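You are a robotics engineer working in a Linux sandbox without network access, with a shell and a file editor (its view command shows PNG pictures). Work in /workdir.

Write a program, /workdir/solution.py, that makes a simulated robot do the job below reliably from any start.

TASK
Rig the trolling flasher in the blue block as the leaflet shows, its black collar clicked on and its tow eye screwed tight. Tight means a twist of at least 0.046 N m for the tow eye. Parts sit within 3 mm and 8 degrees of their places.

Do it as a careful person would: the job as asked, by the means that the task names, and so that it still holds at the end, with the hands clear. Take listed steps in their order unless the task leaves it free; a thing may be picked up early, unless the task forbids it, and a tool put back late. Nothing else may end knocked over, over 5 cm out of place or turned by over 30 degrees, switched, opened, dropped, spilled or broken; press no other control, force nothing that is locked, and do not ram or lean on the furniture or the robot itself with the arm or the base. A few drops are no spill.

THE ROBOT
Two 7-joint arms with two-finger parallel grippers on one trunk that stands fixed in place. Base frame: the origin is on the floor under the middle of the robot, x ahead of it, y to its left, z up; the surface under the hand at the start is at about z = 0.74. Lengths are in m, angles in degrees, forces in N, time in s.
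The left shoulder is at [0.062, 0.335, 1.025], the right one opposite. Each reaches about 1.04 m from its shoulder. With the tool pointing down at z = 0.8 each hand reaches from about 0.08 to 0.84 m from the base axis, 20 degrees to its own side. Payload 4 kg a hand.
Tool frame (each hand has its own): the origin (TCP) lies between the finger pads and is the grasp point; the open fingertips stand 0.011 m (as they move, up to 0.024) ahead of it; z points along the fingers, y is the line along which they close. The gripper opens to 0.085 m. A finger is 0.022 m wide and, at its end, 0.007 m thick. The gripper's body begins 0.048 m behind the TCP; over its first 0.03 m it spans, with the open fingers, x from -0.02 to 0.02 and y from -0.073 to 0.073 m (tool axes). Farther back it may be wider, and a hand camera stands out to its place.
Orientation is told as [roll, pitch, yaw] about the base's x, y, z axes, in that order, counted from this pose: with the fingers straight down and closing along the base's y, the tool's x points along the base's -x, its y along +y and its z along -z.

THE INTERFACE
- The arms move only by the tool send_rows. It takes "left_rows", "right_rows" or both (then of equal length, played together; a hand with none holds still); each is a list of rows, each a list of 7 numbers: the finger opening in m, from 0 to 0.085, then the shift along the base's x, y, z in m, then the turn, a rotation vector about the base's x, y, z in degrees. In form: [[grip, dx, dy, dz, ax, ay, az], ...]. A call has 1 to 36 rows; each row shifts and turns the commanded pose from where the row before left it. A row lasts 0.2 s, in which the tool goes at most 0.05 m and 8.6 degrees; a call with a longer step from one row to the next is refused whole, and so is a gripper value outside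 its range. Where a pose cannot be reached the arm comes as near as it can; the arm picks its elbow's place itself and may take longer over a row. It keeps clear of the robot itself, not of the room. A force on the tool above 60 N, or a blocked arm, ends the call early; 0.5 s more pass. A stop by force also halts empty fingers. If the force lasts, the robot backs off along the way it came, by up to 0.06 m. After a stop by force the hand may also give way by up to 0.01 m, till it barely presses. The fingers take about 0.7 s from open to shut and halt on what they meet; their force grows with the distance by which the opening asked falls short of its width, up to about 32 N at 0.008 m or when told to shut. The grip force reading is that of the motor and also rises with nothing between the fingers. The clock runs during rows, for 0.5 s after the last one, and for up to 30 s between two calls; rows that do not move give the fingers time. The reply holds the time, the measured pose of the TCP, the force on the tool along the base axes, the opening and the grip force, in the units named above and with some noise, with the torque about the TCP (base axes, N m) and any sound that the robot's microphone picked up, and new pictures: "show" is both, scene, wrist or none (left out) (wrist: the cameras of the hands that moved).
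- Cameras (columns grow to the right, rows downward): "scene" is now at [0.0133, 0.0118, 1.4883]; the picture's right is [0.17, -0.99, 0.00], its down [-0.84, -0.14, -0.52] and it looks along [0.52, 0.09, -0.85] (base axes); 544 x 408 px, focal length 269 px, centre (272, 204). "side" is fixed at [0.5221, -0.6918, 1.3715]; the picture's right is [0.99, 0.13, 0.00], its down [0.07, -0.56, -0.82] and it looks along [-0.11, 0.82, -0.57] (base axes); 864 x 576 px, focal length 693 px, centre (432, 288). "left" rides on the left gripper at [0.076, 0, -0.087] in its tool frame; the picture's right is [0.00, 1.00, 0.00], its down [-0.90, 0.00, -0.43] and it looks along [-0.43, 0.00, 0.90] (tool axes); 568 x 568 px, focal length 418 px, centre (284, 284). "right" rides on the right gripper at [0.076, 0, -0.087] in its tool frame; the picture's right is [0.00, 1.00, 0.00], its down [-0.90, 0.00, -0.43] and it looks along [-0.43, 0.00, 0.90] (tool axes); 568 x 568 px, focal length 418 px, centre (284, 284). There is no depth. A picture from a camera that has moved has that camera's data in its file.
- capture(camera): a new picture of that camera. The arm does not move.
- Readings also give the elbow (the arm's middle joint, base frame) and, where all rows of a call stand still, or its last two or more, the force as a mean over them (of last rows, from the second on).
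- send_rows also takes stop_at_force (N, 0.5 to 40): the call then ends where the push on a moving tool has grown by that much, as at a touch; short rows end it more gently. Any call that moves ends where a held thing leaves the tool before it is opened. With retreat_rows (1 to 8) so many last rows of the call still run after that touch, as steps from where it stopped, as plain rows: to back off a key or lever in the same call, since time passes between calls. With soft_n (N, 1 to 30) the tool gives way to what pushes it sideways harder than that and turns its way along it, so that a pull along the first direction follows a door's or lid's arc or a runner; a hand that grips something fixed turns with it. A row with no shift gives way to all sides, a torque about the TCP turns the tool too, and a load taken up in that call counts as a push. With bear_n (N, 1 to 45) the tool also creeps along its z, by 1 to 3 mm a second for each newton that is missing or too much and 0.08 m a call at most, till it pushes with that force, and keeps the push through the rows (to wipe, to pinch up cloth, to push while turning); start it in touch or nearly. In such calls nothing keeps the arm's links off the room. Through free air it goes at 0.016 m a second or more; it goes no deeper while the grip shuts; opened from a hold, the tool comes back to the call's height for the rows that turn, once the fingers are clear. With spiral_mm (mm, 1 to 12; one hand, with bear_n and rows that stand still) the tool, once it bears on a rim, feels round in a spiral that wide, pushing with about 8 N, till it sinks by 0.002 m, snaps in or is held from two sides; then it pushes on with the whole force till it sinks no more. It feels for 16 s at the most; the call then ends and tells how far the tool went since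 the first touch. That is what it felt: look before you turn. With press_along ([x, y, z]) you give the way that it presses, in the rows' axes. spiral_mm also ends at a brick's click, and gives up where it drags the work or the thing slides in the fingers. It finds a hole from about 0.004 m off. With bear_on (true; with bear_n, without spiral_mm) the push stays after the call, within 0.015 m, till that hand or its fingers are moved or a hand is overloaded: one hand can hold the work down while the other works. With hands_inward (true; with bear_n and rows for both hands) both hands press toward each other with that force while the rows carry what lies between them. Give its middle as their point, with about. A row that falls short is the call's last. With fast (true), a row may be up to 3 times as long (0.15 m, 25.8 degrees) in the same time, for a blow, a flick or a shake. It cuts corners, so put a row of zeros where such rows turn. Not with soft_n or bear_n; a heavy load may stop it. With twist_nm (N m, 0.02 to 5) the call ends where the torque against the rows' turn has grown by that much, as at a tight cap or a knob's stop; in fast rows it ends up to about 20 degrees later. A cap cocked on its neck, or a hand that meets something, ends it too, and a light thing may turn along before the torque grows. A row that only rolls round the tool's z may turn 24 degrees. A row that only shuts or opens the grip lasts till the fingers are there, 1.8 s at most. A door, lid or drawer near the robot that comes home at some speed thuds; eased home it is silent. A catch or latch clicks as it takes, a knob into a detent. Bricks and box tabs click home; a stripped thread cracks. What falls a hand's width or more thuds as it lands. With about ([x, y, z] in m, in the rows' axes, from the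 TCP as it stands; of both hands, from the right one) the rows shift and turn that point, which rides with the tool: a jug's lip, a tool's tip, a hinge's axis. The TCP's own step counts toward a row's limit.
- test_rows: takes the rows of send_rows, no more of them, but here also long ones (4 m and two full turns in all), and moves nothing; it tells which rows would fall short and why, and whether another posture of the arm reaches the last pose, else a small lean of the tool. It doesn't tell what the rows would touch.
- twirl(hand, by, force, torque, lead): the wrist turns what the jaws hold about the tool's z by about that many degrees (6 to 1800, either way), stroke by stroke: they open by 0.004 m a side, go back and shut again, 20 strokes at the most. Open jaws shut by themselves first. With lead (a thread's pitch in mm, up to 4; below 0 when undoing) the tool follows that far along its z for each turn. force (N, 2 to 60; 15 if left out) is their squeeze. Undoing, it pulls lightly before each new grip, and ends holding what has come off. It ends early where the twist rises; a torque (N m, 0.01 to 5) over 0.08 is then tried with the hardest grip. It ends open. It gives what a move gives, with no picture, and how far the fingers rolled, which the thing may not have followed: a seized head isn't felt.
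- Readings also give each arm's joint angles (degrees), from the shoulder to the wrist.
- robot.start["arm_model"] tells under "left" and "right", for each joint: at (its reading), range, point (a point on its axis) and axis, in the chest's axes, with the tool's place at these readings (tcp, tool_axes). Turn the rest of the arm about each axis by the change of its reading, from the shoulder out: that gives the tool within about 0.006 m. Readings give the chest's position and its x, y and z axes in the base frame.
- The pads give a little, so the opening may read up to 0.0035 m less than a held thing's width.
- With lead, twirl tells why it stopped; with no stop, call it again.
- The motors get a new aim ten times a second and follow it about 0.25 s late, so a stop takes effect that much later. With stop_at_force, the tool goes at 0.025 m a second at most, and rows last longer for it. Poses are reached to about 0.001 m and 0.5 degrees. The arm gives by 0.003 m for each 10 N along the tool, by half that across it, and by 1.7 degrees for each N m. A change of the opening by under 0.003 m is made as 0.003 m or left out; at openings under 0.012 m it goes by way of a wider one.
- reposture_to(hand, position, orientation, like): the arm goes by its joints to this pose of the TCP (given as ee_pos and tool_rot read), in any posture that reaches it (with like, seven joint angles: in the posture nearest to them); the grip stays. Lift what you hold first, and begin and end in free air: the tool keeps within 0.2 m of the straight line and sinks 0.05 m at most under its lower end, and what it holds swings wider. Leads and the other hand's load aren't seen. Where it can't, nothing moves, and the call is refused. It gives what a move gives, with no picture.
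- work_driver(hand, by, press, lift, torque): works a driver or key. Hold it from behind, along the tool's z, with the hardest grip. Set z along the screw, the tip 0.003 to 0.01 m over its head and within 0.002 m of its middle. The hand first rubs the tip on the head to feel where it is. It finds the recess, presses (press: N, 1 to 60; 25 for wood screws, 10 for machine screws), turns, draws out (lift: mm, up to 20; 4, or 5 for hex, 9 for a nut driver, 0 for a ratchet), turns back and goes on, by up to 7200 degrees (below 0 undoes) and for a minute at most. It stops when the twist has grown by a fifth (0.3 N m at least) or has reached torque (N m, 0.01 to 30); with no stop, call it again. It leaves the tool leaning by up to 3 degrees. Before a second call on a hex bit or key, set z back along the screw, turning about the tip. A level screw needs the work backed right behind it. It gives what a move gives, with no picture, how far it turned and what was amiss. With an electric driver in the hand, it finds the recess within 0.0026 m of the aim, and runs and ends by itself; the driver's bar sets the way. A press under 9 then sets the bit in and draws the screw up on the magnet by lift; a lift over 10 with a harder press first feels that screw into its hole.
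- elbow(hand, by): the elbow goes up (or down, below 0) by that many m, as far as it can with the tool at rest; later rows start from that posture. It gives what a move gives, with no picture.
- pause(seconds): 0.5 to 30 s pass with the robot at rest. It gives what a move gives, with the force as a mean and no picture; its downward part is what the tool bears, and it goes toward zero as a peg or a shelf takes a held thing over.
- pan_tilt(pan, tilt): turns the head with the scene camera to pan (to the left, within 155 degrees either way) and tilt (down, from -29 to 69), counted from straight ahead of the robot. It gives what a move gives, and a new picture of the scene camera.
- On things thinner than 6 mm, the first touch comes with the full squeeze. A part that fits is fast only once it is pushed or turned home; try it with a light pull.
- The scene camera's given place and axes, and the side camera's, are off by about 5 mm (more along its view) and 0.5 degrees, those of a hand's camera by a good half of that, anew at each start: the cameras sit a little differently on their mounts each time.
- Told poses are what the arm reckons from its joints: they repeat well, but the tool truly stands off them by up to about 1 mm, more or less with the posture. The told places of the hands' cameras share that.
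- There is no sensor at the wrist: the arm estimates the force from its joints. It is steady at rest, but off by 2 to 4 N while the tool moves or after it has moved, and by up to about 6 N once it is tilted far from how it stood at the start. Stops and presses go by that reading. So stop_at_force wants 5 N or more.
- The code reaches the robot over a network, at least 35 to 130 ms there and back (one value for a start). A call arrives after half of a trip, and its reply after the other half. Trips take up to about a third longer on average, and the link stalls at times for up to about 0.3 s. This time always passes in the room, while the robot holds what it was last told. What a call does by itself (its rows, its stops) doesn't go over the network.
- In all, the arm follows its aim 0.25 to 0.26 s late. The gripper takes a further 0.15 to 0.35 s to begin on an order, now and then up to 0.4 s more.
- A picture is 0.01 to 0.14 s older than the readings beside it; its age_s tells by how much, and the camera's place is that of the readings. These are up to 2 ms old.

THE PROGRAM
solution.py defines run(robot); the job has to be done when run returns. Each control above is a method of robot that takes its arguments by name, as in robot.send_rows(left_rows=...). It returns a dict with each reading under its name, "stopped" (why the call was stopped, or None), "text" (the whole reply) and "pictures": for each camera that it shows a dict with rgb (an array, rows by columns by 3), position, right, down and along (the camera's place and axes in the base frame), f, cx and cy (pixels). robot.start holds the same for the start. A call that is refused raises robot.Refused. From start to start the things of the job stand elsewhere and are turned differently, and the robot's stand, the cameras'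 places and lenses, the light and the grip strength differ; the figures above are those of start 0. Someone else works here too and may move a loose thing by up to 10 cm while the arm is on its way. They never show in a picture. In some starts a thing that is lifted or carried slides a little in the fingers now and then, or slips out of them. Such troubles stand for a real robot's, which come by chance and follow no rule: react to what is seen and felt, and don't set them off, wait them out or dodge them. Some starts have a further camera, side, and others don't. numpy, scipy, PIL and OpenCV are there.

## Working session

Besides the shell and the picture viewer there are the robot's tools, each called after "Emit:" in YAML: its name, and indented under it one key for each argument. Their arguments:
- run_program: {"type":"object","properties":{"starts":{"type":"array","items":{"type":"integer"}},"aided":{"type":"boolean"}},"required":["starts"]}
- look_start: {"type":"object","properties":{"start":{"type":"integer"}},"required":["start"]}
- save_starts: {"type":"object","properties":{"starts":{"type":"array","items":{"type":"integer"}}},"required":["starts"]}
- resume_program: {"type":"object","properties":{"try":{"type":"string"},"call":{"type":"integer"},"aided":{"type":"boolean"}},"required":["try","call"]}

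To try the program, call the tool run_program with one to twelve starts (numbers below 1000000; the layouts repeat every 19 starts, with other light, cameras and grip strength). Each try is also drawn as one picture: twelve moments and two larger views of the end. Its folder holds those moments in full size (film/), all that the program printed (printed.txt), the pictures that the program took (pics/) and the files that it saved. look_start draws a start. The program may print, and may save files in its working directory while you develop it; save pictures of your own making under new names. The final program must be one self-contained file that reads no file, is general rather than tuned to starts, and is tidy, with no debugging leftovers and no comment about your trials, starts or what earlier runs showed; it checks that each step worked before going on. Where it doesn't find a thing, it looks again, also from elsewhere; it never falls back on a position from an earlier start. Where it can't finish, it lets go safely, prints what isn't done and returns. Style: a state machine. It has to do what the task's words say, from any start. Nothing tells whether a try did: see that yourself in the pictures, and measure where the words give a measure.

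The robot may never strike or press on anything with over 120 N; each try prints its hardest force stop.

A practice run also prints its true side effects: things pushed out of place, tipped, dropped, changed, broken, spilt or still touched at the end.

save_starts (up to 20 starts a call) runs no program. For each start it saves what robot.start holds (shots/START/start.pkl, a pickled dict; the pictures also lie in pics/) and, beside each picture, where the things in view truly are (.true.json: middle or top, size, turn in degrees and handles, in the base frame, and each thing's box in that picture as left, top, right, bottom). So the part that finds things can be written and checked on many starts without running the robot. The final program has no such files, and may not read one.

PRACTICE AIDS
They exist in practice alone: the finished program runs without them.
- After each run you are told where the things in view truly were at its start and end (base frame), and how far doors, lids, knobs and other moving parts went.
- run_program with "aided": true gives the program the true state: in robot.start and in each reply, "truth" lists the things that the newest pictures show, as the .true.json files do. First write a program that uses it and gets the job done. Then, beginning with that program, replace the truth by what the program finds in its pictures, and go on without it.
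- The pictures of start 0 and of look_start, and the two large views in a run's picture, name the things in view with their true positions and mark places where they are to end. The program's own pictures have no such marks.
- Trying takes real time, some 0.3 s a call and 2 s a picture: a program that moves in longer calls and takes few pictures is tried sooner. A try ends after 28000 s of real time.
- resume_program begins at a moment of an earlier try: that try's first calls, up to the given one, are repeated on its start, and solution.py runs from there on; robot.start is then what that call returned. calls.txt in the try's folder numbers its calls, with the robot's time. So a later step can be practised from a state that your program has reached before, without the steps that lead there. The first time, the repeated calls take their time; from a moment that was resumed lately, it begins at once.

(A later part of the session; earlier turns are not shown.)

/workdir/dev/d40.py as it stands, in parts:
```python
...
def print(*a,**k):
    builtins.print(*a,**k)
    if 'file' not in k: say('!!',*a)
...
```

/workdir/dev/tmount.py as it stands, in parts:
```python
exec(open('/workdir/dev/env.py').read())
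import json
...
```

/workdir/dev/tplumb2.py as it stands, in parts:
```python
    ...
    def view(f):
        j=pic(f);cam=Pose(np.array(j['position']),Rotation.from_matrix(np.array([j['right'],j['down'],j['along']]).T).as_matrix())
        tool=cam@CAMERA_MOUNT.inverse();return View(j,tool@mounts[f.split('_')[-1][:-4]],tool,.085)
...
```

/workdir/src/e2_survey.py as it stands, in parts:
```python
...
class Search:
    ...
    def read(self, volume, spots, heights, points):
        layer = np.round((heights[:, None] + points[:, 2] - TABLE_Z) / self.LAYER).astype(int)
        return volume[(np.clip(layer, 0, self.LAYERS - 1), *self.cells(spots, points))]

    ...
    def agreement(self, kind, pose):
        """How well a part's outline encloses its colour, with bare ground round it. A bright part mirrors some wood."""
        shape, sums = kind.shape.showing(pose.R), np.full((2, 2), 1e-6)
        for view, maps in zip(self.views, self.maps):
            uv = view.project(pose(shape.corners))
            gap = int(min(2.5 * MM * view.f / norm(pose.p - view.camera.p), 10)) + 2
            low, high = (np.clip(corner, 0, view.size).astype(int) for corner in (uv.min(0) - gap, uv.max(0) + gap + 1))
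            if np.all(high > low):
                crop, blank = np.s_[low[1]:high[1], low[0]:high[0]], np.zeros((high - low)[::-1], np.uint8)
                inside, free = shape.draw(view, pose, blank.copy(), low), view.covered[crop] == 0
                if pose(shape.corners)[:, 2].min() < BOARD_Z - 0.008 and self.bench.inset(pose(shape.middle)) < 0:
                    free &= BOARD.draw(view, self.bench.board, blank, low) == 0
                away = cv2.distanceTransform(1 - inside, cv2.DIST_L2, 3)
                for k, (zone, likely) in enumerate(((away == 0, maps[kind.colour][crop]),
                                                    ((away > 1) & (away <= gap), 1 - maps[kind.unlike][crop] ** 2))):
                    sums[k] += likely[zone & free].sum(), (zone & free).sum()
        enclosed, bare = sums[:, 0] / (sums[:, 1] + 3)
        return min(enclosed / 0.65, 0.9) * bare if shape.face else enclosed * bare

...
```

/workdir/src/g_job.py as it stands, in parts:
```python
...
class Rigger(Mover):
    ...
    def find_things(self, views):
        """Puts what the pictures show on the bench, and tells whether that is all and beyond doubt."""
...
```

```bash
cd /workdir; sed -n 60,75p src/e2_survey.py; cat src/b_arm.py | sed -n 1,140p
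```

```text
def some(points, count):
    return points[np.random.default_rng(0).permutation(len(points))[:count]]


def probes(shape, R):
    """Points of a shape that has these axes, and points just outside its plan; from the floor under its middle."""
    pose = shape.resting(R, np.zeros(3), 0.0)
    face = shape.showing(R)
    cloud, plan, inner = pose(face.cloud), Plan(face, pose), []
    for piece in face.pieces:
        points = (pose @ piece.place)(piece.cloud())
        depths = -plan.outside(points)
        inner.append(points[depths >= min(1.99 * MM, depths.max() / 2, depths.max())])
    around = some(plan.around(3 * MM), 80)


# ---------------------------------------------------------------- pictures

def sample(img, uv):
    shape = uv.shape[:-1]
    flat = uv.reshape(shape[0], -1, 2).astype(np.float32)
    got = cv2.remap(img, flat[..., 0], flat[..., 1], cv2.INTER_LINEAR, borderMode=cv2.BORDER_REPLICATE)
    return got.reshape(*shape, -1)


def segment(a, b, count):
    """Points along a straight edge, and its direction at each."""
    a, b = np.array(a, float), np.array(b, float)
    return a + (np.arange(count)[:, None] + 0.5) / count * (b - a), np.tile(unit(b - a), (count, 1))


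def stack(pieces):
    return tuple(np.concatenate(column) for column in zip(*pieces))


def refine(residuals, x, sigma, rounds=2, prior=None):
    """Gauss-Newton steps on residuals(x), with a prior of spread sigma."""
    x, sigma = np.array(x, float), np.asarray(sigma, float)
    prior = np.zeros(len(x)) if prior is None else prior
    for _ in range(rounds):
        r = residuals(x)
        J = np.array([(residuals(x + step) - r) * 100 for step in np.diag(sigma) / 100]).T
        x -= sigma * np.linalg.solve(J.T @ J + np.eye(len(x)), J.T @ r + (x - prior) / sigma)
    return x


class View:
    """A picture with the pose of its camera (axes: right, down, along)."""

    def __init__(self, picture, camera, tool=None, opening=0.085):
        self.rgb = np.asarray(picture["rgb"])[..., :3]
        self.camera, self.tool, self.opening, self.bench = camera, tool, opening, None
        self.f = picture["f"]
        self.centre = np.array([picture["cx"], picture["cy"]]) - 0.5
        self.size = np.array(self.rgb.shape[1::-1])
        self.img = cv2.GaussianBlur((self.rgb.astype(np.float32) / 255) ** 0.6, (0, 0), 0.7)
        self.covered = finger_mask(self) if tool else np.zeros(self.rgb.shape[:2], np.uint8)

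    def in_hand(self, held=Pose()):
        """The same picture, with its camera given in the frame of the tool or of what it holds."""
        view = copy.copy(self)
        view.camera, view.tool = (self.tool @ held).inverse() @ self.camera, held.inverse()
        return view

    def project(self, points):
        q = self.camera.local(points)
        return q[..., :2] / np.maximum(q[..., 2:], 1e-3) * self.f + self.centre

    def pixels(self):
        return np.dstack(np.meshgrid(*map(np.arange, self.size)))

    def contains(self, uv, margin=3):
        return np.all((uv >= margin) & (uv < self.size - margin), axis=-1)

    def rays(self, uv):
        xy = (np.asarray(uv, float) - self.centre) / self.f
        return np.concatenate([xy, np.ones_like(xy[..., :1])], -1) @ self.camera.R.T

    def hit(self, uv, z):
        """Where pixels lie in the level plane at height z."""
        d = self.rays(uv)
        return self.camera.p + d * (z - self.camera.p[2]) / d[..., 2:]

    def outline(self, points, tangents):
        """Pixels of edge points, and the edges' normals there."""
        uv = self.project(points)
        return uv, unit(self.project(points + 1e-4 * tangents) - uv) @ QUARTER

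    def contrast(self, uv, normals, reach, sign=None):
        """Edge strength along the normals, in steps of half a pixel."""
        steps = np.arange(-reach - 1, reach + 1.01, 0.5)
        line = uv[:, None] + steps[None, :, None] * normals[:, None]
        side = 1.5 * (normals @ QUARTER)[:, None]
        profile = (sample(self.img, line - side) + sample(self.img, line) + sample(self.img, line + side)) / 3
        slope = profile[:, 2:] - profile[:, :-2]
        strength = norm(slope)
        if sign is not None:
            signed = np.maximum(0, slope.sum(2) * sign[:, None] / np.sqrt(3))
            strength = np.where(sign[:, None] == 0, strength, signed)
        return steps[1:-1], strength

    def nearest_edges(self, uv, normals, reach, sign=None):
        """Offset and strength of the best edge near each pixel."""
        steps, g = self.contrast(uv, normals, reach, sign)
        peak = (g[:, 1:-1] >= g[:, :-2]) & (g[:, 1:-1] > g[:, 2:])
        merit = peak * np.sqrt(g[:, 1:-1]) * np.exp(-0.5 * (steps[1:-1] / reach) ** 2)
        k, i = merit.argmax(1) + 1, np.arange(len(uv))
        a, b, c = g[i, k - 1], g[i, k], g[i, k + 1]
        offset = steps[k] + 0.5 * np.clip(0.5 * (a - c) / np.minimum(a - 2 * b + c, -1e-6), -0.5, 0.5)
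        return offset, b * (merit.max(1) > 0)


# ---------------------------------------------------------------- the hand

CAMERA_MOUNT = Pose([0.0762, 0, -0.0867], np.array([[0, 1, 0], [-0.9023, 0, -0.4311], [-0.4311, 0, 0.9023]]).T)
MOUNT_PLAY = np.repeat([3 * MM, 0.004], 3)
PAD_HALF, OPEN = 11 * MM, 0.085


def fingertip(opening):
    """How far the fingertips stand ahead of the TCP."""
    return np.sqrt(57.15 ** 2 - (opening / MM / 2 - 5.3) ** 2) * MM - 32.9 * MM


def pad_edges():
    """Edges of the open pads in the tool frame, with the way to their brighter side."""
    face, tip = 42.6, 10.4
    lines = [((11, face + 1.35, -25), (11, face + 1.35, 5), 14, (0, 1, 0)),
             ((11, face + 6.45, -25), (11, face + 6.45, -8), 8, (0, -1, 0)),
             ((11, face + 2, -27.1), (11, face + 5.5, -27.1), 6, (0, 0, 1)),
             ((-11, face, -25), (-11, face, 5), 14, (0, -1, 0)),
             ((-6, face, tip), (5, face, tip), 8, (0, -1, 0)),
             ((10, face + 1.5, 8.1), (10, face + 5, 8.1), 5, (0, 0, 0))]
    pieces = []
    for mirror in ([1, 1, 1], [1, -1, 1]):
        for a, b, count, bright in lines:
            points, tangents = segment(a, b, count)
            pieces.append((points * mirror * MM, tangents * mirror, np.tile(bright, (count, 1)) * mirror))
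    return stack(pieces)


def find_mount(picture):
    """The camera's pose on the hand, from where it sees the open pads: the best fit from some likely shifts."""
    points, tangents, bright = pad_edges()
    view = View(picture, CAMERA_MOUNT)
    uv, normals = view.outline(points, tangents)
    sign = np.sign(np.round(((view.project(points + 1e-4 * bright) - uv) * normals).sum(1), 6))
    gray = cv2.GaussianBlur(view.img.mean(2), (0, 0), 1.5)
    slope = np.dstack([cv2.Sobel(gray, -1, 1, 0), cv2.Sobel(gray, -1, 0, 1)]) / 8
    shifts = np.mgrid[-11:11.1:0.8, -11:11.1:0.8, -16:16.1:0.8].reshape(3, -1).T * MM
    merits = np.concatenate([
        np.clip((sample(slope, view.project(points - batch[:, None])) * normals).sum(2) * sign, -0.02, 0.02).mean(1)
        for batch in np.array_split(shifts, 8)])
```

```bash
cd /workdir; sed -n 75,100p src/e2_survey.py; grep -n "maps\b\|colour_maps" src/*.py | cut -c1-170
```

```text
    around = some(plan.around(3 * MM), 80)
    nearest = norm(around[:, None] - cloud[:, :2]).argmin(1)
    return some(np.concatenate(inner), 80), np.c_[around, cloud[nearest, 2]], cloud


class Search:
    """Looks for things in some pictures, over a patch of the bench that is cut into cells."""

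    LAYER, LAYERS = 4 * MM, 27

    def __init__(self, bench, views, middle, half, cell, misleading=()):
        self.bench, self.views, self.cell = bench, [copy.copy(view) for view in views], cell
        self.misleading, self.trail = misleading, None
        self.maps = [colour_maps(view, bench.board) for view in views]
        for view in self.views:
            view.bench, view.covered = bench, view.covered | bench.off_table(view.hit(view.pixels(), TABLE_Z))
        self.corner, self.counts = middle[:2] - half, (2 * np.broadcast_to(half, 2) / cell).astype(int)
        self.spots = np.c_[self.corner + cell * np.argwhere(np.ones(self.counts)), np.zeros(self.counts.prod())]
        self.floor = np.where(bench.inset(self.spots) > 2 * MM, BOARD_Z, TABLE_Z).reshape(self.counts)

    def explain(self, *bodies):
        """Takes the pixels of known things out of the search."""
        for view, body in itertools.product(self.views, bodies):
            if view.camera.local(body.pose(body.shape.corners))[:, 2].min() > 0.01:
                view.covered = view.covered | cv2.dilate(body.shape.draw(view, body.pose), np.ones((5, 5), np.uint8))

src/e2_survey.py:43:def colour_maps(view, board):
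src/e2_survey.py:51:    maps = {name: (each / total).astype(np.float32) for name, each in odds.items()}
src/e2_survey.py:53:    maps["grey"][blurred_rim] *= 0.5
src/e2_survey.py:54:    maps["silver"] = maps["grey"] + maps["wood"] * np.clip((-a / 2 - b - 0.07) / 0.05, 0, 1) * ~blurred_rim
src/e2_survey.py:55:    maps["white"] = maps["grey"] * np.clip((light + 0.7) / 0.3, 0, 1)
src/e2_survey.py:56:    maps["black"] = maps["grey"] * np.clip((-0.3 - light) / 0.3, 0, 1)
src/e2_survey.py:57:    maps["paper"] = (1 - maps["table"]) * (view.hit(view.pixels(), BOARD_Z)[..., 0] > board.p[0] + 0.155)
src/e2_survey.py:58:    maps["foreign"] = 1 - maps["wood"] - maps["brown"] - maps["table"] - maps["blue"]
src/e2_survey.py:59:    return maps
src/e2_survey.py:88:        self.maps = [colour_maps(view, bench.board) for view in views]
src/e2_survey.py:103:        for view, maps in zip(self.views, self.maps):
src/e2_survey.py:105:            beside = (maps["grey"] + maps["blue"] > 0.5) & (BOARD.draw(view, self.bench.board) == 0)
src/e2_survey.py:112:        for view, maps in zip(self.views, self.maps):
src/e2_survey.py:113:            seen = np.dstack([maps[colour], np.ones_like(maps[colour])]) * (view.covered == 0)[..., None]
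src/e2_survey.py:179:        for view, maps in zip(self.views, self.maps):
src/e2_survey.py:189:                for k, (zone, likely) in enumerate(((away == 0, maps[kind.colour][crop]),
src/e2_survey.py:190:                                                    ((away > 1) & (away <= gap), 1 - maps[kind.unlike][crop] ** 2))):
src/e2_survey.py:302:    return share * colour_maps(view, board)[thing.kind.colour][inside].sum() / (inside.sum() + 1)
```

```bash
cd /workdir; cat src/fs_slide.py; sed -n 420,640p src/g_job.py
```

```text
# ---------------------------------------------------------------- ways to slide a part

OVERHANG = 16 * MM  # of a flat part's middle, when it leans off the board
STRIDE, TWIST = 10 * MM, 10
# To turn a flat part: the opening round it, the degrees by which the hand starts ahead of it, and the play left then.
LOOSE_HOLDS = {LEAF: (0.05, 35, 13), STAR: (0.078, 5, 13)}
SLIDING_TILTS = (0, 12, -12, 25, -25, 38, -38, 50, 62)
SLIDING_SIDES = range(0, 360, 30)


def touching(point, az, tilt, opening):
    """The tool pose that has the lowest edge of the fingertips on a point."""
    return pinching(point, hand(az, tilt), np.array([-np.sign(tilt) * PAD_HALF, 0, fingertip(opening)]))


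def collisions(tool, boxes, cloud, shifts, grain=2.5 * MM):
    """For each level shift of a tool whose y is level, whether one of its boxes then holds a point of the cloud."""
    ways = np.array([np.cross(tool.R[:, 1], UP), tool.R[:, 1]])
    beyond = (tool.R.T @ (cloud - tool.p).T)[:, None, None] - boxes.T[..., None]
    x, y, z = (past[::-1 if rate > 0 else 1] / rate for past, rate in zip(beyond, ways.sum(0) @ tool.R + 1e-9))
    enter, leave = np.maximum(x[0], z[0]), np.minimum(x[1], z[1])
    cells = np.round(ways @ shifts.T / grain).astype(int)
    low, high = cells.min(1, keepdims=True), cells.max(1, keepdims=True) + 1
    marks = np.zeros((high - low + 1).ravel(), int)
    for along, across, sign in ((enter, y[0], 1), (enter, y[1], -1), (leave, y[0], -1), (leave, y[1], 1)):
        corners = np.ceil(np.array([along[enter < leave], across[enter < leave]]) / grain).astype(int)
        np.add.at(marks, tuple(np.clip(corners, low, high) - low), sign)
    return marks.cumsum(0).cumsum(1)[tuple(cells - low)] > 0


class Chart:
    """The holds, turns and places of a part on the board, in steps, and how far it is to each of these states.

    In hold 0 the shut fingertips stand on the part and drag it. In holds 1 and 2 they stand on the board to both sides
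    of it and turn it left or right. Tight spots count as longer, and so do those where the hand has little choice.
    """

    def __init__(self, bench, part, cloud, arms):
        self.bench, self.part, self.arms = bench, part, arms
        lines = [np.clip(here + STRIDE * np.arange((-most - here) // STRIDE, (most - here) // STRIDE + 2), -most, most)
                 for here, most in zip(bench.board.local(part.middle), bench.half + OVERHANG)]
        self.shifts = (bench.board([[x, y, 0] for x in lines[0] for y in lines[1]]) - part.middle) * [1, 1, 0]
        self.angles = np.arange(0.0, 360 if part.flat else 1, TWIST)
        self.angles[1:] += wrap(bench.board.yaw - part.sides()[0], TWIST)
        self.states = np.arange(3 * len(self.angles) * len(self.shifts)).reshape(3, -1, *map(len, lines))
        self.inset, self.gaps = bench.inset(part.middle + self.shifts), self.room_for_part(cloud)
        self.cloud = cloud[cloud[:, 2] > (BOARD_Z + 3 * MM if part.flat else part.cloud[:, 2].max())]
        self.spots = self.drag_spots()
        choice = np.array([self.ways_to_drag() / 10, *self.ways_to_turn()])
        with np.errstate(divide="ignore"):
            self.tolls = (1 + 2 * (self.inset < 0.025) + 8 * MM / np.clip(self.gaps + MM, 0, None) + 3 / choice).ravel()
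        self.distances = self.previous = None

    def room_for_part(self, cloud):
        """In each state, the gap round the part. What it lies against just now does not count."""
        part, plan, heights = self.part, Plan(self.part.shape, self.part.pose), self.part.cloud[:, 2]
        low = BOARD_Z + 3 * MM if part.flat else heights.min() - 3 * MM
        beside = cloud[(cloud[:, 2] > low) & (cloud[:, 2] < heights.max() + 0.012) & (plan.outside(cloud) > 1.5 * MM)]
        place, point = np.nonzero(cdist(self.shifts[:, :2], (beside - part.middle)[:, :2]) < part.shape.radius + 0.025)
        gaps, around = np.full((len(self.angles), len(self.shifts)), 0.025), beside[point] - self.shifts[place]
        for row, angle in zip(gaps, self.angles):
            np.minimum.at(row, place, plan.outside(swung(Pose(), part.middle, angle).local(around)))
        return gaps

    def drag_spots(self):
        """Where the shut fingertips may stand on the part, from its middle."""
        spots = [0.027 * heading(az) for az in self.part.sides() if self.part.flat]
        spots += [0.032 * heading(az + 45) for az in self.part.sides() if self.part.shape is STAR]
        return np.array([np.zeros(3), *spots])

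    def hand_fits(self, az, opening, height, tilts, offsets=np.zeros((1, 3))):
        """With how many tilts the hand can touch down at each place, at some offsets from the part's middle."""
        shifts, count = offsets[:, None] + self.shifts, 0
        boxes = hand_boxes(opening) + [[-3.5 * MM], [3.5 * MM]]
        for tilt in tilts:
            tool = touching(at_height(self.part.middle, height), az, tilt, opening)
            reached = np.any([abs(norm(arm.chain.wrist(tool) + self.shifts) - 0.51) < 0.19 for arm in self.arms], 0)
            count += reached & ~collisions(tool, boxes, self.cloud, shifts.reshape(-1, 3)).reshape(len(offsets), -1)
        return count * (self.bench.inset(self.part.middle + shifts) > 5 * MM)

    def ways_to_turn(self):
        if not self.part.flat:
            return [np.zeros_like(self.gaps)] * 2
        sides, (opening, ahead, play) = self.part.sides(), LOOSE_HOLDS[self.part.shape]
        fits = np.concatenate([self.hand_fits(sides[0] + angle, opening, BOARD_Z, [0]) for angle in self.angles])
        fits = fits * np.roll(fits, 1, 0) * np.roll(fits, -1, 0) * (self.inset > 0.019)
        return [2 * np.mean([np.roll(fits, round((sides[0] - side - lead) / TWIST), 0) for side in sides], 0)
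                for lead in (ahead + play / 2, -ahead - play / 2)]

    def ways_to_drag(self):
        offsets = np.concatenate([self.spots @ spin(angle).T for angle in self.angles])
        top = BOARD_Z if self.part.flat else self.part.cloud[:, 2].max()
        fits = sum(self.hand_fits(az, 0.0, top, SLIDING_TILTS, offsets) for az in SLIDING_SIDES)
        return fits.reshape(len(self.angles), len(self.spots), -1).max(1)

    def survey(self, barred=()):
        """Works out the distances, on ways that avoid some states. Close to the edge, they lead only in or out."""
        start, edges, count = self.states.ravel(), [], len(self.shifts)
        drags = [(0, 0, *step) for step in itertools.product((-1, 0, 1), repeat=2) if any(step)]
        for step in [(1, 0, 0, 0), (-1, 0, 0, 0), (0, 1, 0, 0), (0, -1, 0, 0), *drags]:
            end = np.roll(self.states, step, (0, 1, 2, 3)).ravel()
            lengths = norm(self.shifts[end % count] - self.shifts[start % count])
            inset, inward = self.inset[end % count], self.inset[end % count] - self.inset[start % count]
            open_way = (self.hold(end) == -step[1] % 3) | bool(step[0])
            open_way &= (inset > 0.01) | (inward > 0.5 * lengths) | (inward < -0.9 * lengths)
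            open_way &= np.isfinite(self.tolls[end]) & (lengths < 1.5 * STRIDE) & ~np.isin(end, barred)
            costs = (lengths[open_way] / STRIDE + 0.5 * abs(step[1])) * self.tolls[end[open_way]] + 15 * abs(step[0])
            edges.append((costs + 1e-6, start[open_way], end[open_way]))
        costs, *ends = stack(edges)
        here = norm(self.shifts).argmin() + self.gaps.size * np.arange(3)
        self.distances, self.previous, _ = dijkstra(csr_matrix((costs, ends), (len(start),) * 2), indices=here,
                                                    return_predecessors=True, min_only=True)

    def hold(self, state):
        return state // self.gaps.size

    def nearest(self, wanted):
        """The wanted states that the part can be dragged to, the nearest first."""
        distances = self.distances[:self.gaps.size]
        states = np.flatnonzero(wanted.ravel() & np.isfinite(distances) & (distances > 0))
        return states[np.argsort(distances[states])]

    def route(self, state):
        """The states on the way to one, without the present."""
        states = []
        while self.previous[state] >= 0:
            states, state = [state] + states, self.previous[state]
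        return states

    def move(self, state):
        angle, place = divmod(state % self.gaps.size, len(self.shifts))
        return swung(Pose(), self.part.middle, self.angles[angle]).shifted(self.shifts[place])

    def stretches(self, route):
        """The first moves of a route, as many as can be made in one hold and without a look, then ever fewer."""
        count = len(list(itertools.takewhile(lambda state: self.hold(state) == self.hold(route[0]), route)))
        count = min(20, count - 5 * (count == len(route) > 8))
        while count:
            yield [Pose(), *map(self.move, route[:count])]
            count = int(0.7 * count)

    def drags(self, moves):
        """Ways to drag the part through moves: a cost, the hand's opening and its path."""
        part, cloud = self.part, self.part.cloud
        for spot in part.middle + self.spots:
            aside = norm((cloud - spot)[:, :2])
            top = at_height(spot, cloud[aside < aside.min() + 0.008, 2].max())
            if all(self.bench.inset(move(top)) > 3 * MM for move in moves[1:]):
                for az, tilt in itertools.product(SLIDING_SIDES, SLIDING_TILTS):
                    start = touching(top, az, tilt, 0.0)
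                    yield norm(spot - part.middle) / 0.01 + abs(tilt) / 10, 0.0, [move @ start for move in moves]

    def swivels(self, moves):
        """Ways to turn the part through moves. The hand turns farther, as the part has play between the fingers."""
        (opening, ahead, play), sense = LOOSE_HOLDS[self.part.shape], np.sign(moves[1].yaw)
        moves = [*moves, swung(moves[-1], self.part.middle, sense * play)]
        for az in self.part.sides() + sense * ahead:
            start = touching(at_height(self.part.middle, BOARD_Z), az, 0, opening)
            yield 0, opening, [move @ start for move in moves]

    def ways_off(self):
        """The directions and lengths of short shifts that take the part clear of what it rests on or sticks at."""
        part, plan, top = self.part, Plan(self.part.shape, self.part.pose), self.part.cloud[:, 2].max()
        near = self.cloud[(self.cloud[:, 2] < top + 0.015) & (norm((self.cloud - part.middle)[:, :2]) < 0.13)]
        walls = near[near[:, 2] > top + 0.007]
        for az in range(0, 360, 15):
            for length in np.arange(0.01, 0.05, 0.005):
                shift = length * heading(az)
                if (plan.outside(walls - shift).min(initial=1) < plan.outside(walls).min(initial=0)
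                        or self.bench.inset(part.middle + shift) < 0.015):
                    break
                if plan.outside(near - shift).min(initial=1) > 4 * MM:
                    yield az, length
                    break

    def shoves(self):
        """Ways to push the part off with the shut fingertips, which stand on the board behind it."""
        middle, cloud, boxes = self.part.middle, self.part.cloud, hand_boxes(0.0)
        around = cKDTree(self.cloud[self.cloud[:, 2] < BOARD_Z + 0.02, :2])
        for (az, length), aside in itertools.product(self.ways_off(), np.array([0, 10, -10, 20, -20, 28, -28]) * MM):
            way, across = heading(az), heading(az + 90)
            rear = ((cloud - middle) @ way)[abs((cloud - middle) @ across - aside) < 5 * MM].min(initial=1)
            spot = at_height(middle + aside * across + (rear - 0.018) * way, BOARD_Z)
            track = np.linspace(spot, spot + (length + 0.011) * way, 6)
            if self.bench.inset(spot) > 5 * MM and around.query(track[:, :2])[0].min() > 9 * MM:
                for side, tilt in itertools.product(SLIDING_SIDES, SLIDING_TILTS[:5]):
                    path = [touching(point, side, tilt, 0.0) for point in track[[0, -1]]]
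                    if box_gaps(boxes, path[0].local(cloud[::4])) > 2 * MM:
                        yield (length + abs(aside)) / 0.005 + abs(tilt) / 10, 0.0, path
            gap = self.bench.headroom(goal, boxes)
            gap = min([gap] + [self.bench.room(goal.shifted(UP * z), boxes, cloud)
                               for z in (0, 0.025, 0.05) if gap > 0])
            if gap > 3 * MM:
                options.append((self.strain(arm, goal) + max(0, 0.015 - gap) / 0.003, place, goal))
        for _, place, goal in sorted(options, key=lambda option: option[0]):
            if self.reaches(arm, goal.shifted(UP * 0.08), goal):
                yield place

    def put_back(self):
        """Puts a leaf, the star or the shaft on its stand, from where it can be taken with the right grip."""
        arm, part = self.arm, self.part
        for place in self.ways_back(arm, arm.held, arm.width):
            goal = place @ arm.held.inverse()
            if self.go(arm, goal.shifted(UP * 0.04), [goal]):
                break
        else:
            return self.set_down
        if not self.grasp.final:
            self.check_rim_hold(arm.look())
        if part.shape is not LEAF:
            arm.settle(place.shifted(UP * 0.014) @ arm.held.inverse(), arm.held.p, rise=6 * MM)
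            self.lower(0.015, step=0.0012, force=6)
            log(arm, "back")
        elif not self.sink_leaf(place):
            raise Trouble("the leaf does not go into the rack")
        self.let_go(place)
        part.fallen = part.shape is not LEAF
        arm.slide(UP * 0.03 - (0.03 * arm.aim.axis if part.shape is LEAF else 0), step=0.008)
        return self.approach

    def lower(self, distance, down=-UP, step=0.0015, force=7):
        """Lowers the held part till it meets something, and tells where its foot is then."""
        self.arm.slide(down * distance, step=step, stop_at_force=force)
        return self.arm.pose(self.arm.held.p)

    def count_in(self):
        """Takes the part as done."""
        self.bench.forget(self.part)
        self.rig.append(self.part)
        self.troubles, self.handlings, self.misleading, self.useless, self.handled = 0, 0, [], [], []
        return self.next_part

    # ------------------------------------------------------------ a part that lies flat or is hemmed in

    def lies_square(self, pose):
        """Whether a flat part would lie square to an edge of the board, a leaf with its foot out.

        The corners are left out, and so is the near edge, as the table ends close behind it.
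        """
        bench, middle = self.bench, pose(self.part.shape.middle)
        out = bench.outward(middle)
        askew = wrap(out - azimuth(-pose.axis)) if self.part.shape is LEAF else wrap(out - pose.yaw, 90)
        return (abs(askew) < (5 if angle_between(pose.R, self.part.pose.R) > 1 else 15)
                and abs(wrap(out - bench.board.yaw)) < 135 and bench.inset(middle - 0.07 * heading(out)) > 0.05)

    def destination(self, chart, barred):
        """The nearest state in which the part can be taken, or None. A flat part leans off the board then."""
        part, tried = self.part, list(self.useless)
        chart.survey(barred)
        wanted = chart.inset < MM - OVERHANG if part.flat else chart.inset > 0.035
        for state in chart.nearest(wanted & (chart.gaps > 0.012)):
            pose = chart.move(state) @ part.pose
            if not part.flat or self.lies_square(pose):
                there = Thing(part.kind, self.bench.settled(part.shape, pose), part.fallen)
                if all(norm(there.middle - place) > 0.03 for place in tried):
                    if any(self.leads_on(*best) for best in itertools.islice(self.grasps(there), 1)):
                        return state
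                    tried.append(there.middle)
        return None

    def attempts(self):
        """How often a flat part has been taken or pushed to no avail just as it lies now."""
        return self.part.flat * sum(cKDTree(cloud).query(self.part.cloud)[0].max() < 5 * MM for cloud in self.handled)

    def slide_part(self):
        """Slides a part toward a place where it can be taken; if there is no way, takes its neighbour away.

        A push from the side may shift the board as well, so it is followed by a look round.
        """
        bench, part, barred = self.bench, self.part, []
        if not part.flat or bench.inset(part.middle) < 3 * MM - OVERHANG:
            self.useless.append(part.middle)
        chart, stuck = Chart(bench, part, bench.cloud(part), self.arms), bench.props(part) or self.attempts() % 2
        self.handled.append(part.cloud)
        if stuck and self.lead(chart.shoves(), chart.cloud, 4):
            self.miss(part, part.pose)
            return self.survey
        while len(barred) < 8 and (state := self.destination(chart, barred)) is not None:
            route = chart.route(state)
            note("route", part, None, len(route), [])
            turns = chart.hold(route[0])
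            for moves in chart.stretches(route):
                if self.lead(chart.swivels(moves) if turns else chart.drags(moves), chart.cloud, 4 if turns else 8):
                    part.pose, part.measured = bench.settled(part.shape, moves[-1] @ part.pose), False
                    return self.survey if turns else self.approach
            barred.append(route[0])
        near = [thing for thing in bench.loose
                if thing is not part and not thing.kind.perch and norm(thing.middle - part.middle) < 0.17]
        if not near:
            raise Trouble("there is no way to slide the %s" % part.kind.name)
        self.part, self.useless = min(near, key=lambda thing: norm(thing.middle - part.middle)), []
        return self.approach

    def lead(self, ways, cloud, force):
        """Takes the best of some ways of the fingertips that is clear of a cloud, and tells whether there was one."""
        options = [(cost + self.effort(arm, path[0]) + self.strain(arm, path[-1]), arm, opening, path)
                   for cost, opening, path in ways for arm in self.arms]
        for _, arm, opening, path in sorted(options, key=lambda option: option[0]):
            boxes, above = hand_boxes(opening), path[0].shifted(UP * 0.03)
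            if all(self.bench.room(pose, boxes, cloud) > 2 * MM
                   for pose in itertools.chain(path[::-1], spread([above, *path], 0.009))):
                if self.reaches(arm, above.shifted(UP * 0.03), *path):
                    arm.set_grip(opening, rest=3)
                    if self.go(arm, above, path):
                        self.arm = arm
                        self.wipe(path, force)
                        return True
        return False

    def wipe(self, path, force):
        """Sets the fingertips down at the start of a path and leads them along it under a light push."""
        arm = self.arm
        arm.settle(path[0].shifted(UP * 0.008))
        arm.slide(-UP * 0.022, step=0.0012, stop_at_force=6)
        log(arm, "touch", path[0])
        if arm.pose.p[2] > path[0].p[2] + 4.5 * MM:
            raise Trouble("the fingers met something beside the %s" % self.part.kind.name)
        arm.press(force, -UP)
        for first in range(1, len(path), 5):
            poses = [Pose(at_height(pose.p, arm.aim.p[2]), pose.R) for pose in path[first:first + 5]]
            arm.press(force, -UP, *poses, rest=0, turn_step=2.5)
            log(arm, "led", poses[-1])
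        arm.slide(UP * 0.012, step=0.0015)
        arm.slide(UP * 0.02, step=0.005)

    # ------------------------------------------------------------ the shaft

    def ways_to_block(self, arm, held):
        """For either way round of the tab, the tool's poses: two to look from, at the slot, in it, and drawn back."""
        goals = [self.block.pose @ Pose(UP * BLOCK.height, spin(angle)) @ held.inverse() for angle in (0, 180)]
        for goal in sorted(goals, key=lambda pose: self.strain(arm, pose)):
            looks = [goal.shifted(UP * 0.025 + way * goal.R[:, 1]) for way in (0.045, -0.045)]
            yield *looks, goal, goal.shifted(-UP * TAB_DEPTH), goal.shifted(self.way_out(goal) + UP * 0.007)

    def stand_shaft(self):
        """Puts the shaft's tab into the block's slot."""
        arm, block = self.arm, self.block
        for first, second, goal, *rest in self.ways_to_block(arm, arm.held):
            if self.go(arm, first, [second, goal, *rest]):
                break
        else:
            return self.lay_aside()
        views, prior = [arm.look(), arm.look(second)], block.pose
        rough = best_move(BLOCK, prior, views, shifts(*LEVEL * 0.005))
        block.pose = fit(BLOCK, rough, views, [0.003, 0.003, 0.0002], [0.01, 0.01, 2])[0]
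        note("block", block, prior, 0, views)
        goal, mouth = block.pose @ prior.inverse() @ goal, block.pose.p[2] + BLOCK.height
        arm.move(goal.shifted(UP * 0.015), step=0.02)
        for along, across in ((0, 0), (1.5, 0), (-1.5, 0), (0, 1.2), (0, -1.2), (3, 0), (-3, 0), (0, 2.4), (0, -2.4)):
            arm.settle(goal.shifted(block.pose.R @ [along * MM, across * MM, 0.004]), arm.held.p)
            depth = self.work_tab_in(mouth)
            if depth > TAB_DEPTH - 0.003:
                self.let_go(Pose(block.pose(UP * (BLOCK.height - TAB_DEPTH)), block.pose.R))
                self.shaft, self.felt = self.part, True
                return self.draw_back
            arm.slide(UP * (depth + 0.006), step=0.005)
        raise Trouble("the shaft does not go into the block")

    def work_tab_in(self, mouth):
        """Lowers the tab; where it sticks in the slot, twists it to and fro under a push. Tells how deep it has got."""
        arm = self.arm
        depth, twist = mouth - self.lower(TAB_DEPTH + 0.008, force=8)[2], 0
        log(arm, "in %.1f" % (depth / MM))
        for angle in (0, 2, -2, 4, -4, 7, -7, 0):
            if not -1 * MM < depth < TAB_DEPTH - 0.003:
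                break
            foot = arm.pose(arm.held.p)
            arm.press(12 if depth < 0.005 else 20, -UP, swung(arm.aim, foot, angle - twist))
            depth, twist = mouth - arm.pose(arm.held.p)[2], angle
            log(arm, "twisted %d: %.1f" % (angle, depth / MM))
        if depth > TAB_DEPTH - 0.003:
            arm.press(15, -UP)
            log(arm, "home %.1f" % ((mouth - arm.pose(arm.held.p)[2]) / MM))
        return depth

    def measure_shaft(self, views):
        """Measures the shaft's lean from the sides of its bare upper stretch."""
        height, last = self.stack_height(), self.rig[-1]
        pieces = [Rod(max(height / MM + 1, 150), SHAFT.height / MM - 0.5)]
        if SHAFT.height - height < 0.04:
            pieces += last.shape.raised(height - last.shape.height)
        bare = Shape(*pieces)
        upright = Pose(self.shaft.pose.p, self.block.pose.R)
        pivot = UP * TAB_DEPTH / 2
        rough = best_move(bare, upright, views, np.c_[np.zeros((2, 3)), LEVEL * np.radians(2.6)], pivot)
        pose, share = fit(bare, rough, views, 0.0001, [1.5, 1.5, 0.01], reaches=(2, 2), pivot=pivot)
        note("shaft", Thing(Kind("rod", bare, "", 0, 223, 0), pose), upright, share, views)
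        if share < 0.45:
            raise Trouble("the shaft's tip is not to be seen")
        self.shaft.pose = Pose(upright.p, pose.R)

    def stack_height(self, count=None):
        """How far up the shaft the parts on it reach, or the first of them."""
        return 25 * MM + sum(thing.kind.rise for thing in self.rig[1:count])

    def on_axis(self, thing):
        """Where a rigged thing sits if the shaft stands plumb."""
        height = self.stack_height(self.rig.index(thing)) - thing.kind.sink
        return Pose(self.shaft.pose.p + UP * height, spin(thing.pose.yaw))

    def on_shaft(self, height, az):
        """The tool pose that has the held part's foot at a height on the shaft, with the camera side toward az."""
        held, shaft = self.arm.held, self.shaft.pose
        axis = -UP if self.part.shape is EYE else held.axis
        R = hand(az, upright_tilt(axis))
        return pinching(shaft(UP * height), swing(R @ axis, shaft.axis) @ R, held.p)

    def lower_on_shaft(self, height, **options):
        """Lowers the held part along the shaft toward a height, and tells how far above that it has stopped."""
        shaft, arm = self.shaft.pose, self.arm
```

```bash
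cd /workdir; python3 - <<'EOF'
import sys
sys.path.insert(0,'/workdir/dev'); from sub import sub
sub('e2_survey.py','''    maps["foreign"] = 1 - maps["wood"] - maps["brown"] - maps["table"] - maps["blue"]
    return maps
''','''    maps["foreign"] = 1 - maps.pop("wood") - maps.pop("brown") - maps.pop("table") - maps["blue"]
    return {name: each.astype(np.float16) for name, each in maps.items()}
''')
sub('e2_survey.py','''            seen = np.dstack([maps[colour], np.ones_like(maps[colour])]) * (view.covered == 0)[..., None]
''','''            seen = np.dstack([maps[colour], np.ones(view.size[::-1], np.float32)]) * (view.covered == 0)[..., None]
''')
sub('e2_survey.py','''likely[zone & free].sum(), (zone''','''likely[zone & free].sum(dtype=float), (zone''')
sub('e2_survey.py','''[thing.kind.colour][inside].sum() /''','''[thing.kind.colour][inside].sum(dtype=float) /''')
EOF
python3 dev/strip.py; python3 dev/tmem.py 041 138; cat > /tmp/tm2.py <<'EOF'
import sys,tracemalloc
src=open('/workdir/dev/tmem.py').read()
a,b=src.split("print(r.find_things(views))")
exec(a)
tracemalloc.start()
peaks={}
def wrapf(cls,name):
    f=getattr(cls,name)
    def g(*a,**k):
        c=tracemalloc.get_traced_memory()[0];tracemalloc.reset_peak();out=f(*a,**k)
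        p=tracemalloc.get_traced_memory()[1];peaks[name]=max(peaks.get(name,(0,0)),(p>>20,c>>20));return out
    setattr(cls,name,g)
for n in ('__init__','volume','best_place','rate','explain_room'): wrapf(Search,n)
r.find_things(views);print(peaks)
EOF
python3 /tmp/tm2.py 041 138
```

```text
unused in edges 571 {'eye'}
unused in edges 593 {'eye'}
undefined set()
2963 lines; 0 over 120; 35 dropped
import         now   96 MB peak   97 MB  cpu 0.6
mounts         now  103 MB peak  139 MB  cpu 1.4
board          now  104 MB peak  139 MB  cpu 1.4
views          now  135 MB peak  139 MB  cpu 1.5
True
survey         now  137 MB peak  321 MB  cpu 40.4
leaf hood [ 0.31  -0.225  0.766]; leaf carrier [0.552 0.189 0.776]; red bead [ 0.287 -0.027  0.763]; red bead [ 0.471 -0.174  0.762]; green bead [ 0.541 -0.021  0.763]; green bead [0.288 0.336 0.763]; disc star [0.489 0.351 0.777]; shaft [0.398 0.074 0.773]; star bush [0.395 0.415 0.767]; collar [0.332 0.29  0.762]; keel weight [0.356 0.167 0.768]; core tube [ 0.524 -0.064  0.782]; leaf [ 0.509 -0.17   0.804]; leaf [ 0.51  -0.124  0.803]; leaf [ 0.509 -0.259  0.804]; leaf [ 0.509 -0.215  0.804]; tow eye [0.327 0.013 0.764]; nose cone [ 0.339 -0.159  0.765]; import         now   96 MB peak   97 MB  cpu 0.6
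mounts         now   99 MB peak  142 MB  cpu 1.2
board          now  104 MB peak  142 MB  cpu 1.2
views          now  135 MB peak  142 MB  cpu 1.3
{'__init__': (116, 0), 'volume': (146, 72), 'best_place': (107, 90), 'rate': (82, 54), 'explain_room': (57, 54)}
```

```bash
cd /workdir; cat runs/041_start142/printed.txt; cat dev/seq.py; ls runs/041_start142/pics | wc -l; python3 dev/seq.py 041 142 400 560
```

```text
Step 10: the leaf slipped from the fingers.
Step 10: the leaf slipped from the fingers.
Step 11: the leaf slipped from the fingers.
Step 11: there is no way to take the leaf.
Step 11: the leaf does not come to lie as it should.
Step 11: the leaf is not between the fingers.
Step 11: the leaf is not between the fingers.
Step 11: the leaf is not between the fingers.
Step 11: there is no way to take the leaf.
Not done: leaf, leaf, leaf, leaf hood, red bead, nose cone, green bead, tow eye, setting the star and the rotor square, standing the shaft plumb.
"""List a final run's pictures: number, time, arm, tool place. usage: RUN start from to"""
exec(open('/workdir/dev/env.py').read())
import json,re
d='/workdir/runs/%s_start%s'%tuple(sys.argv[1:3]);a,b=map(int,sys.argv[3:5])
out=[]
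for f in sorted(glob.glob(d+'/pics/*_[lr]*.json')):
    n=int(os.path.basename(f)[:3])
    if a<=n<=b:
        j=json.load(open(f));cam=Pose(np.array(j['position']),Rotation.from_matrix(np.array([j['right'],j['down'],j['along']]).T).as_matrix())
        tool=cam@CAMERA_MOUNT.inverse()
        out.append('%d%s(%.0f,%.0f,%.0f|%d,%d)'%(n,os.path.basename(f)[4],*tool.p*1000,*hand_angles(tool.R)))
print(' '.join(out))
438
401r(468,-333,1048|0,33) 403r(565,-432,1059|0,14) 405r(610,-299,902|-3,-8) 406r(612,-250,882|-3,-8) 414r(610,-272,896|2,-6) 418r(590,-77,962|-90,-7) 419r(570,-63,960|-90,-6) 424r(603,-75,951|-89,-7) 427r(611,-253,901|-1,-7) 428r(612,-205,882|-1,-7) 436r(611,-225,897|3,-7) 442l(458,346,1049|0,28) 444l(554,219,1061|0,10) 446l(458,87,1047|0,28) 449r(557,-42,1062|0,10) 451r(461,-172,1049|0,28) 453r(558,-303,1063|0,10) 455r(461,-430,1051|0,28) 458r(612,-172,884|0,10) 459r(612,-132,864|0,10) 462r(672,-161,832|71,0) 463r(627,-147,812|71,0) 473r(689,-191,823|60,10) 474r(647,-167,803|59,10) 492l(562,348,1058|0,14) 494l(466,235,1046|0,32) 496l(561,125,1056|0,14) 498l(466,13,1045|0,32) 501r(564,-98,1057|0,14) 503r(468,-208,1047|0,32) 506r(565,-321,1059|0,14) 508r(468,-430,1049|0,33) 510r(612,-172,884|0,9) 511r(612,-131,864|0,10) 527r(438,-336,819|-59,10) 528r(479,-313,799|-59,10) 542r(432,-402,819|-59,9) 543r(473,-378,799|-59,9) 555r(426,-441,818|-88,3) 556r(474,-439,798|-88,3) 558r(431,-464,804|-90,9) 559r(479,-464,783|-90,9)
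```

```bash
cd /workdir; python3 dev/seq.py 041 142 556 1100; grep -n "" runs/041_start142/calls.txt | sed -n '425,560p' | awk '{printf "%s ", $1" "$2" "substr($4,1,4)}' | cut -c1-3500; cat dev/mont.py
```

```text
556r(474,-439,798|-88,3) 558r(431,-464,804|-90,9) 559r(479,-464,783|-90,9) 565l(458,346,1049|0,29) 567l(554,251,1061|0,10) 569l(458,151,1048|0,28) 571l(555,56,1061|0,10) 574r(460,-43,1049|0,28) 576r(557,-140,1062|0,10) 578r(460,-237,1049|0,28) 581r(558,-336,1062|0,10) 583r(461,-430,1050|0,28) 585r(664,-205,823|0,9) 586r(664,-157,802|0,9) 599r(664,-257,818|0,9) 600r(664,-210,798|0,9) 607l(561,348,1059|0,14) 609l(466,216,1046|0,32) 611l(561,88,1056|0,14) 614r(469,-42,1047|0,32) 616r(565,-171,1058|0,14) 618r(469,-300,1048|0,32) 620r(564,-432,1059|0,14) 622r(728,-294,864|5,23) 623r(723,-247,841|5,23) 625r(679,-197,866|91,-10) 626r(648,-197,820|91,-10) 639r(687,-200,818|60,10) 640r(645,-175,798|60,10) 655l(457,346,1049|0,28) 657l(554,237,1061|0,10) 659l(458,125,1046|0,28) 661l(554,15,1060|0,10) 664r(461,-97,1048|0,28) 666r(558,-210,1062|0,10) 668r(460,-320,1049|0,28) 670r(558,-433,1063|0,10) 673r(663,-215,823|0,9) 674r(663,-167,802|0,9) 687l(561,348,1059|0,14) 689l(466,249,1046|0,32) 691l(561,153,1057|0,14) 693l(466,56,1045|0,32) 696r(565,-42,1058|0,14) 698r(469,-139,1047|0,32) 700r(565,-237,1058|0,14) 702r(469,-334,1047|0,32) 704r(565,-432,1059|0,14) 706r(662,-215,823|0,9) 707r(662,-167,803|0,9) 718r(661,-228,819|0,9) 719r(661,-179,799|0,9) 734l(457,346,1049|0,29) 736l(554,218,1061|0,10) 738l(458,87,1047|0,28) 741r(558,-42,1061|0,10) 743r(461,-171,1048|0,28) 745r(559,-302,1062|0,10) 747r(461,-430,1050|0,28) 749r(661,-225,823|0,9) 750r(660,-177,803|0,9) 762l(562,348,1059|0,14) 764l(466,235,1045|0,33) 766l(560,125,1057|0,14) 768l(466,13,1045|0,32) 771r(564,-98,1058|0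,14) 773r(469,-208,1047|0,32) 775r(565,-320,1059|0,14) 777r(468,-430,1049|0,33) 779r(662,-225,831|2,0) 780r(659,-177,811|2,0) 794l(458,346,1049|0,28) 796l(554,251,1061|0,10) 798l(457,152,1047|0,28) 801l(554,56,1061|0,10) 804r(460,-42,1048|0,28) 806r(557,-140,1061|0,10) 808r(461,-236,1049|0,28) 810r(558,-335,1062|0,10) 812r(461,-430,1050|0,28) 814r(661,-230,832|0,0) 815r(661,-182,811|0,0) 826l(562,348,1059|0,14) 828l(465,216,1045|0,32) 830l(561,89,1056|0,14) 833r(468,-42,1047|0,32) 835r(565,-172,1058|0,14) 837r(469,-301,1048|0,32) 839r(565,-432,1059|0,14) 841r(459,-490,806|0,9) 842r(459,-442,785|0,9)
425:425 1074.6 send 426:426 1075.6 send 427:427 1083.6 repo 428:428 1084.3 send 429:429 1086.1 send 430:430 1087.8 send 431:431 1089.6 send 432:432 1091.3 send 433:433 1094.2 send 434:434 1095.5 send 435:435 1100.1 send 436:436 1101.8 send 437:437 1104.2 send 438:438 1105.7 send 439:439 1109.1 repo 440:440 1111.4 repo 441:441 1112.4 send 442:442 1114.6 send 443:443 1116.2 send 444:444 1117.6 send 445:445 1118.6 send 446:446 1120.0 send 447:447 1121.0 send 448:448 1125.4 repo 449:449 1127.6 repo 450:450 1129.1 send 451:451 1130.5 send 452:452 1131.5 send 453:453 1133.1 send 454:454 1134.0 send 455:455 1135.5 send 456:456 1136.4 send 457:457 1156.1 repo 458:458 1157.0 send 459:459 1158.2 send 460:460 1170.0 send 461:461 1171.8 send 462:462 1175.4 repo 463:463 1176.7 send 464:464 1178.5 send 465:465 1181.1 send 466:466 1182.5 send 467:467 1186.8 send 468:468 1191.6 send 469:469 1195.7 send 470:470 1199.7 send 471:471 1202.0 send 472:472 1203.5 send 473:473 1205.2 send 474:474 1206.1 send 475:475 1207.5 send 476:476 1219.0 send 477:477 1220.0 send 478:478 1221.7 send 479:479 1223.5 send 480:480 1225.2 send 481:481 1227.0 send 482:482 1229.7 send 483:483 1231.1 send 484:484 1234.8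 send 485:485 1236.6 send 486:486 1239.0 send 487:487 1240.5 send 488:488 1242.1 send 489:489 1243.0 send 490:490 1244.4 send 491:491 1256.1 send 492:492 1257.1 send 493:493 1258.8 send 494:494 1260.6 send 495:495 1262.8 send 496:496 1264.2 send 497:497 1267.6 send 498:498 1269.9 send 499:499 1271.6 send 500:500 1273.7 send 501:501 1274.7 send 502:502 1276.0 send 503:503 1282.9 send 504:504 1283.9 send 505:505 1285.2 send 506:506 1291.8 paus 507:507 1293.0 send 508:508 1295.7 repo 509:509 1298.5 repo 510:510 1302.1 repo 511:511 1303.1 send 512:512 1304.6 send 513:513 1305.6 send 514:514 1307.0 send 515:515 1308.0 send 516:516 1309.6 send 517:517 1310.6 send 518:518 1313.1 repo 519:519 1316.9 repo 520:520 1317.9 send 521:521 1319.3 send 522:522 1320.3 send 523:523 1321.8 send 524:524 1322.8 send 525:525 1324.2 send 526:526 1325.1 send 527:527 1327.3 send 528:528 1329.0 send 529:529 1344.3 repo 530:530 1345.3 send 531:531 1346.6 send 532:532 1357.8 send 533:533 1358.7 send 534:534 1360.5 send 535:535 1362.2 send 536:536 1364.0 send 537:537 1365.7 send 538:538 1368.8 send 539:539 1370.2 send 540:540 1374.1 send 541:541 1376.5 send 542:542 1378.0 send 543:543 1379.6 send 544:544 1380.6 send 545:545 1381.9 send 546:546 1387.5 paus 547:547 1388.6 send 548:548 1389.4 send 549:549 1392.7 repo 550:550 1395.0 repo 551:551 1396.0 send 552:552 1397.6 send 553:553 1398.6 send 554:554 1400.1 send 555:555 1401.0 send 556:556 1403.5 repo 557:557 1407.7 repo 558:558 1408.6 send 559:559 1410.9 send 560:560 1412.6 send 
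import sys
from PIL import Image, ImageDraw
def mont(files,out,cols=4,crop=None,scale=1.0,label=True):
    ims=[]
    for f in files:
        im=Image.open(f).convert('RGB') if isinstance(f,str) else (Image.fromarray(f) if not isinstance(f,Image.Image) else f)
        if crop: im=im.crop(crop)
        if scale!=1: im=im.resize((int(im.width*scale),int(im.height*scale)),Image.LANCZOS)
        if label and isinstance(f,str): ImageDraw.Draw(im).text((3,3),f.split('/')[-1][:-4],fill=(255,255,0))
        ims.append(im)
    w=max(i.width for i in ims);h=max(i.height for i in ims);cols=min(cols,len(ims))
    W=Image.new('RGB',(w*cols,h*((len(ims)+cols-1)//cols)))
    for i,im in enumerate(ims): W.paste(im,((i%cols)*w,(i//cols)*h))
    W.save(out)
if __name__=='__main__':
    import argparse
    a=argparse.ArgumentParser();a.add_argument('files',nargs='+');a.add_argument('-o',default='/tmp/m.png');a.add_argument('-c',type=int,default=4);a.add_argument('--crop');a.add_argument('-s',type=float,default=1)
    a=a.parse_args();mont(a.files,a.o,a.c,tuple(map(int,a.crop.split(','))) if a.crop else None,a.s)
```

```bash
cd /workdir; d=runs/041_start142/pics; python3 dev/mont.py $d/453_right.png $d/458_right.png $d/463_right.png $d/474_right.png $d/506_right.png $d/511_right.png $d/527_right.png $d/528_right.png $d/543_right.png $d/556_right.png $d/559_right.png $d/583_right.png -c 4 -s 0.8
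```

```text
(no output)
```

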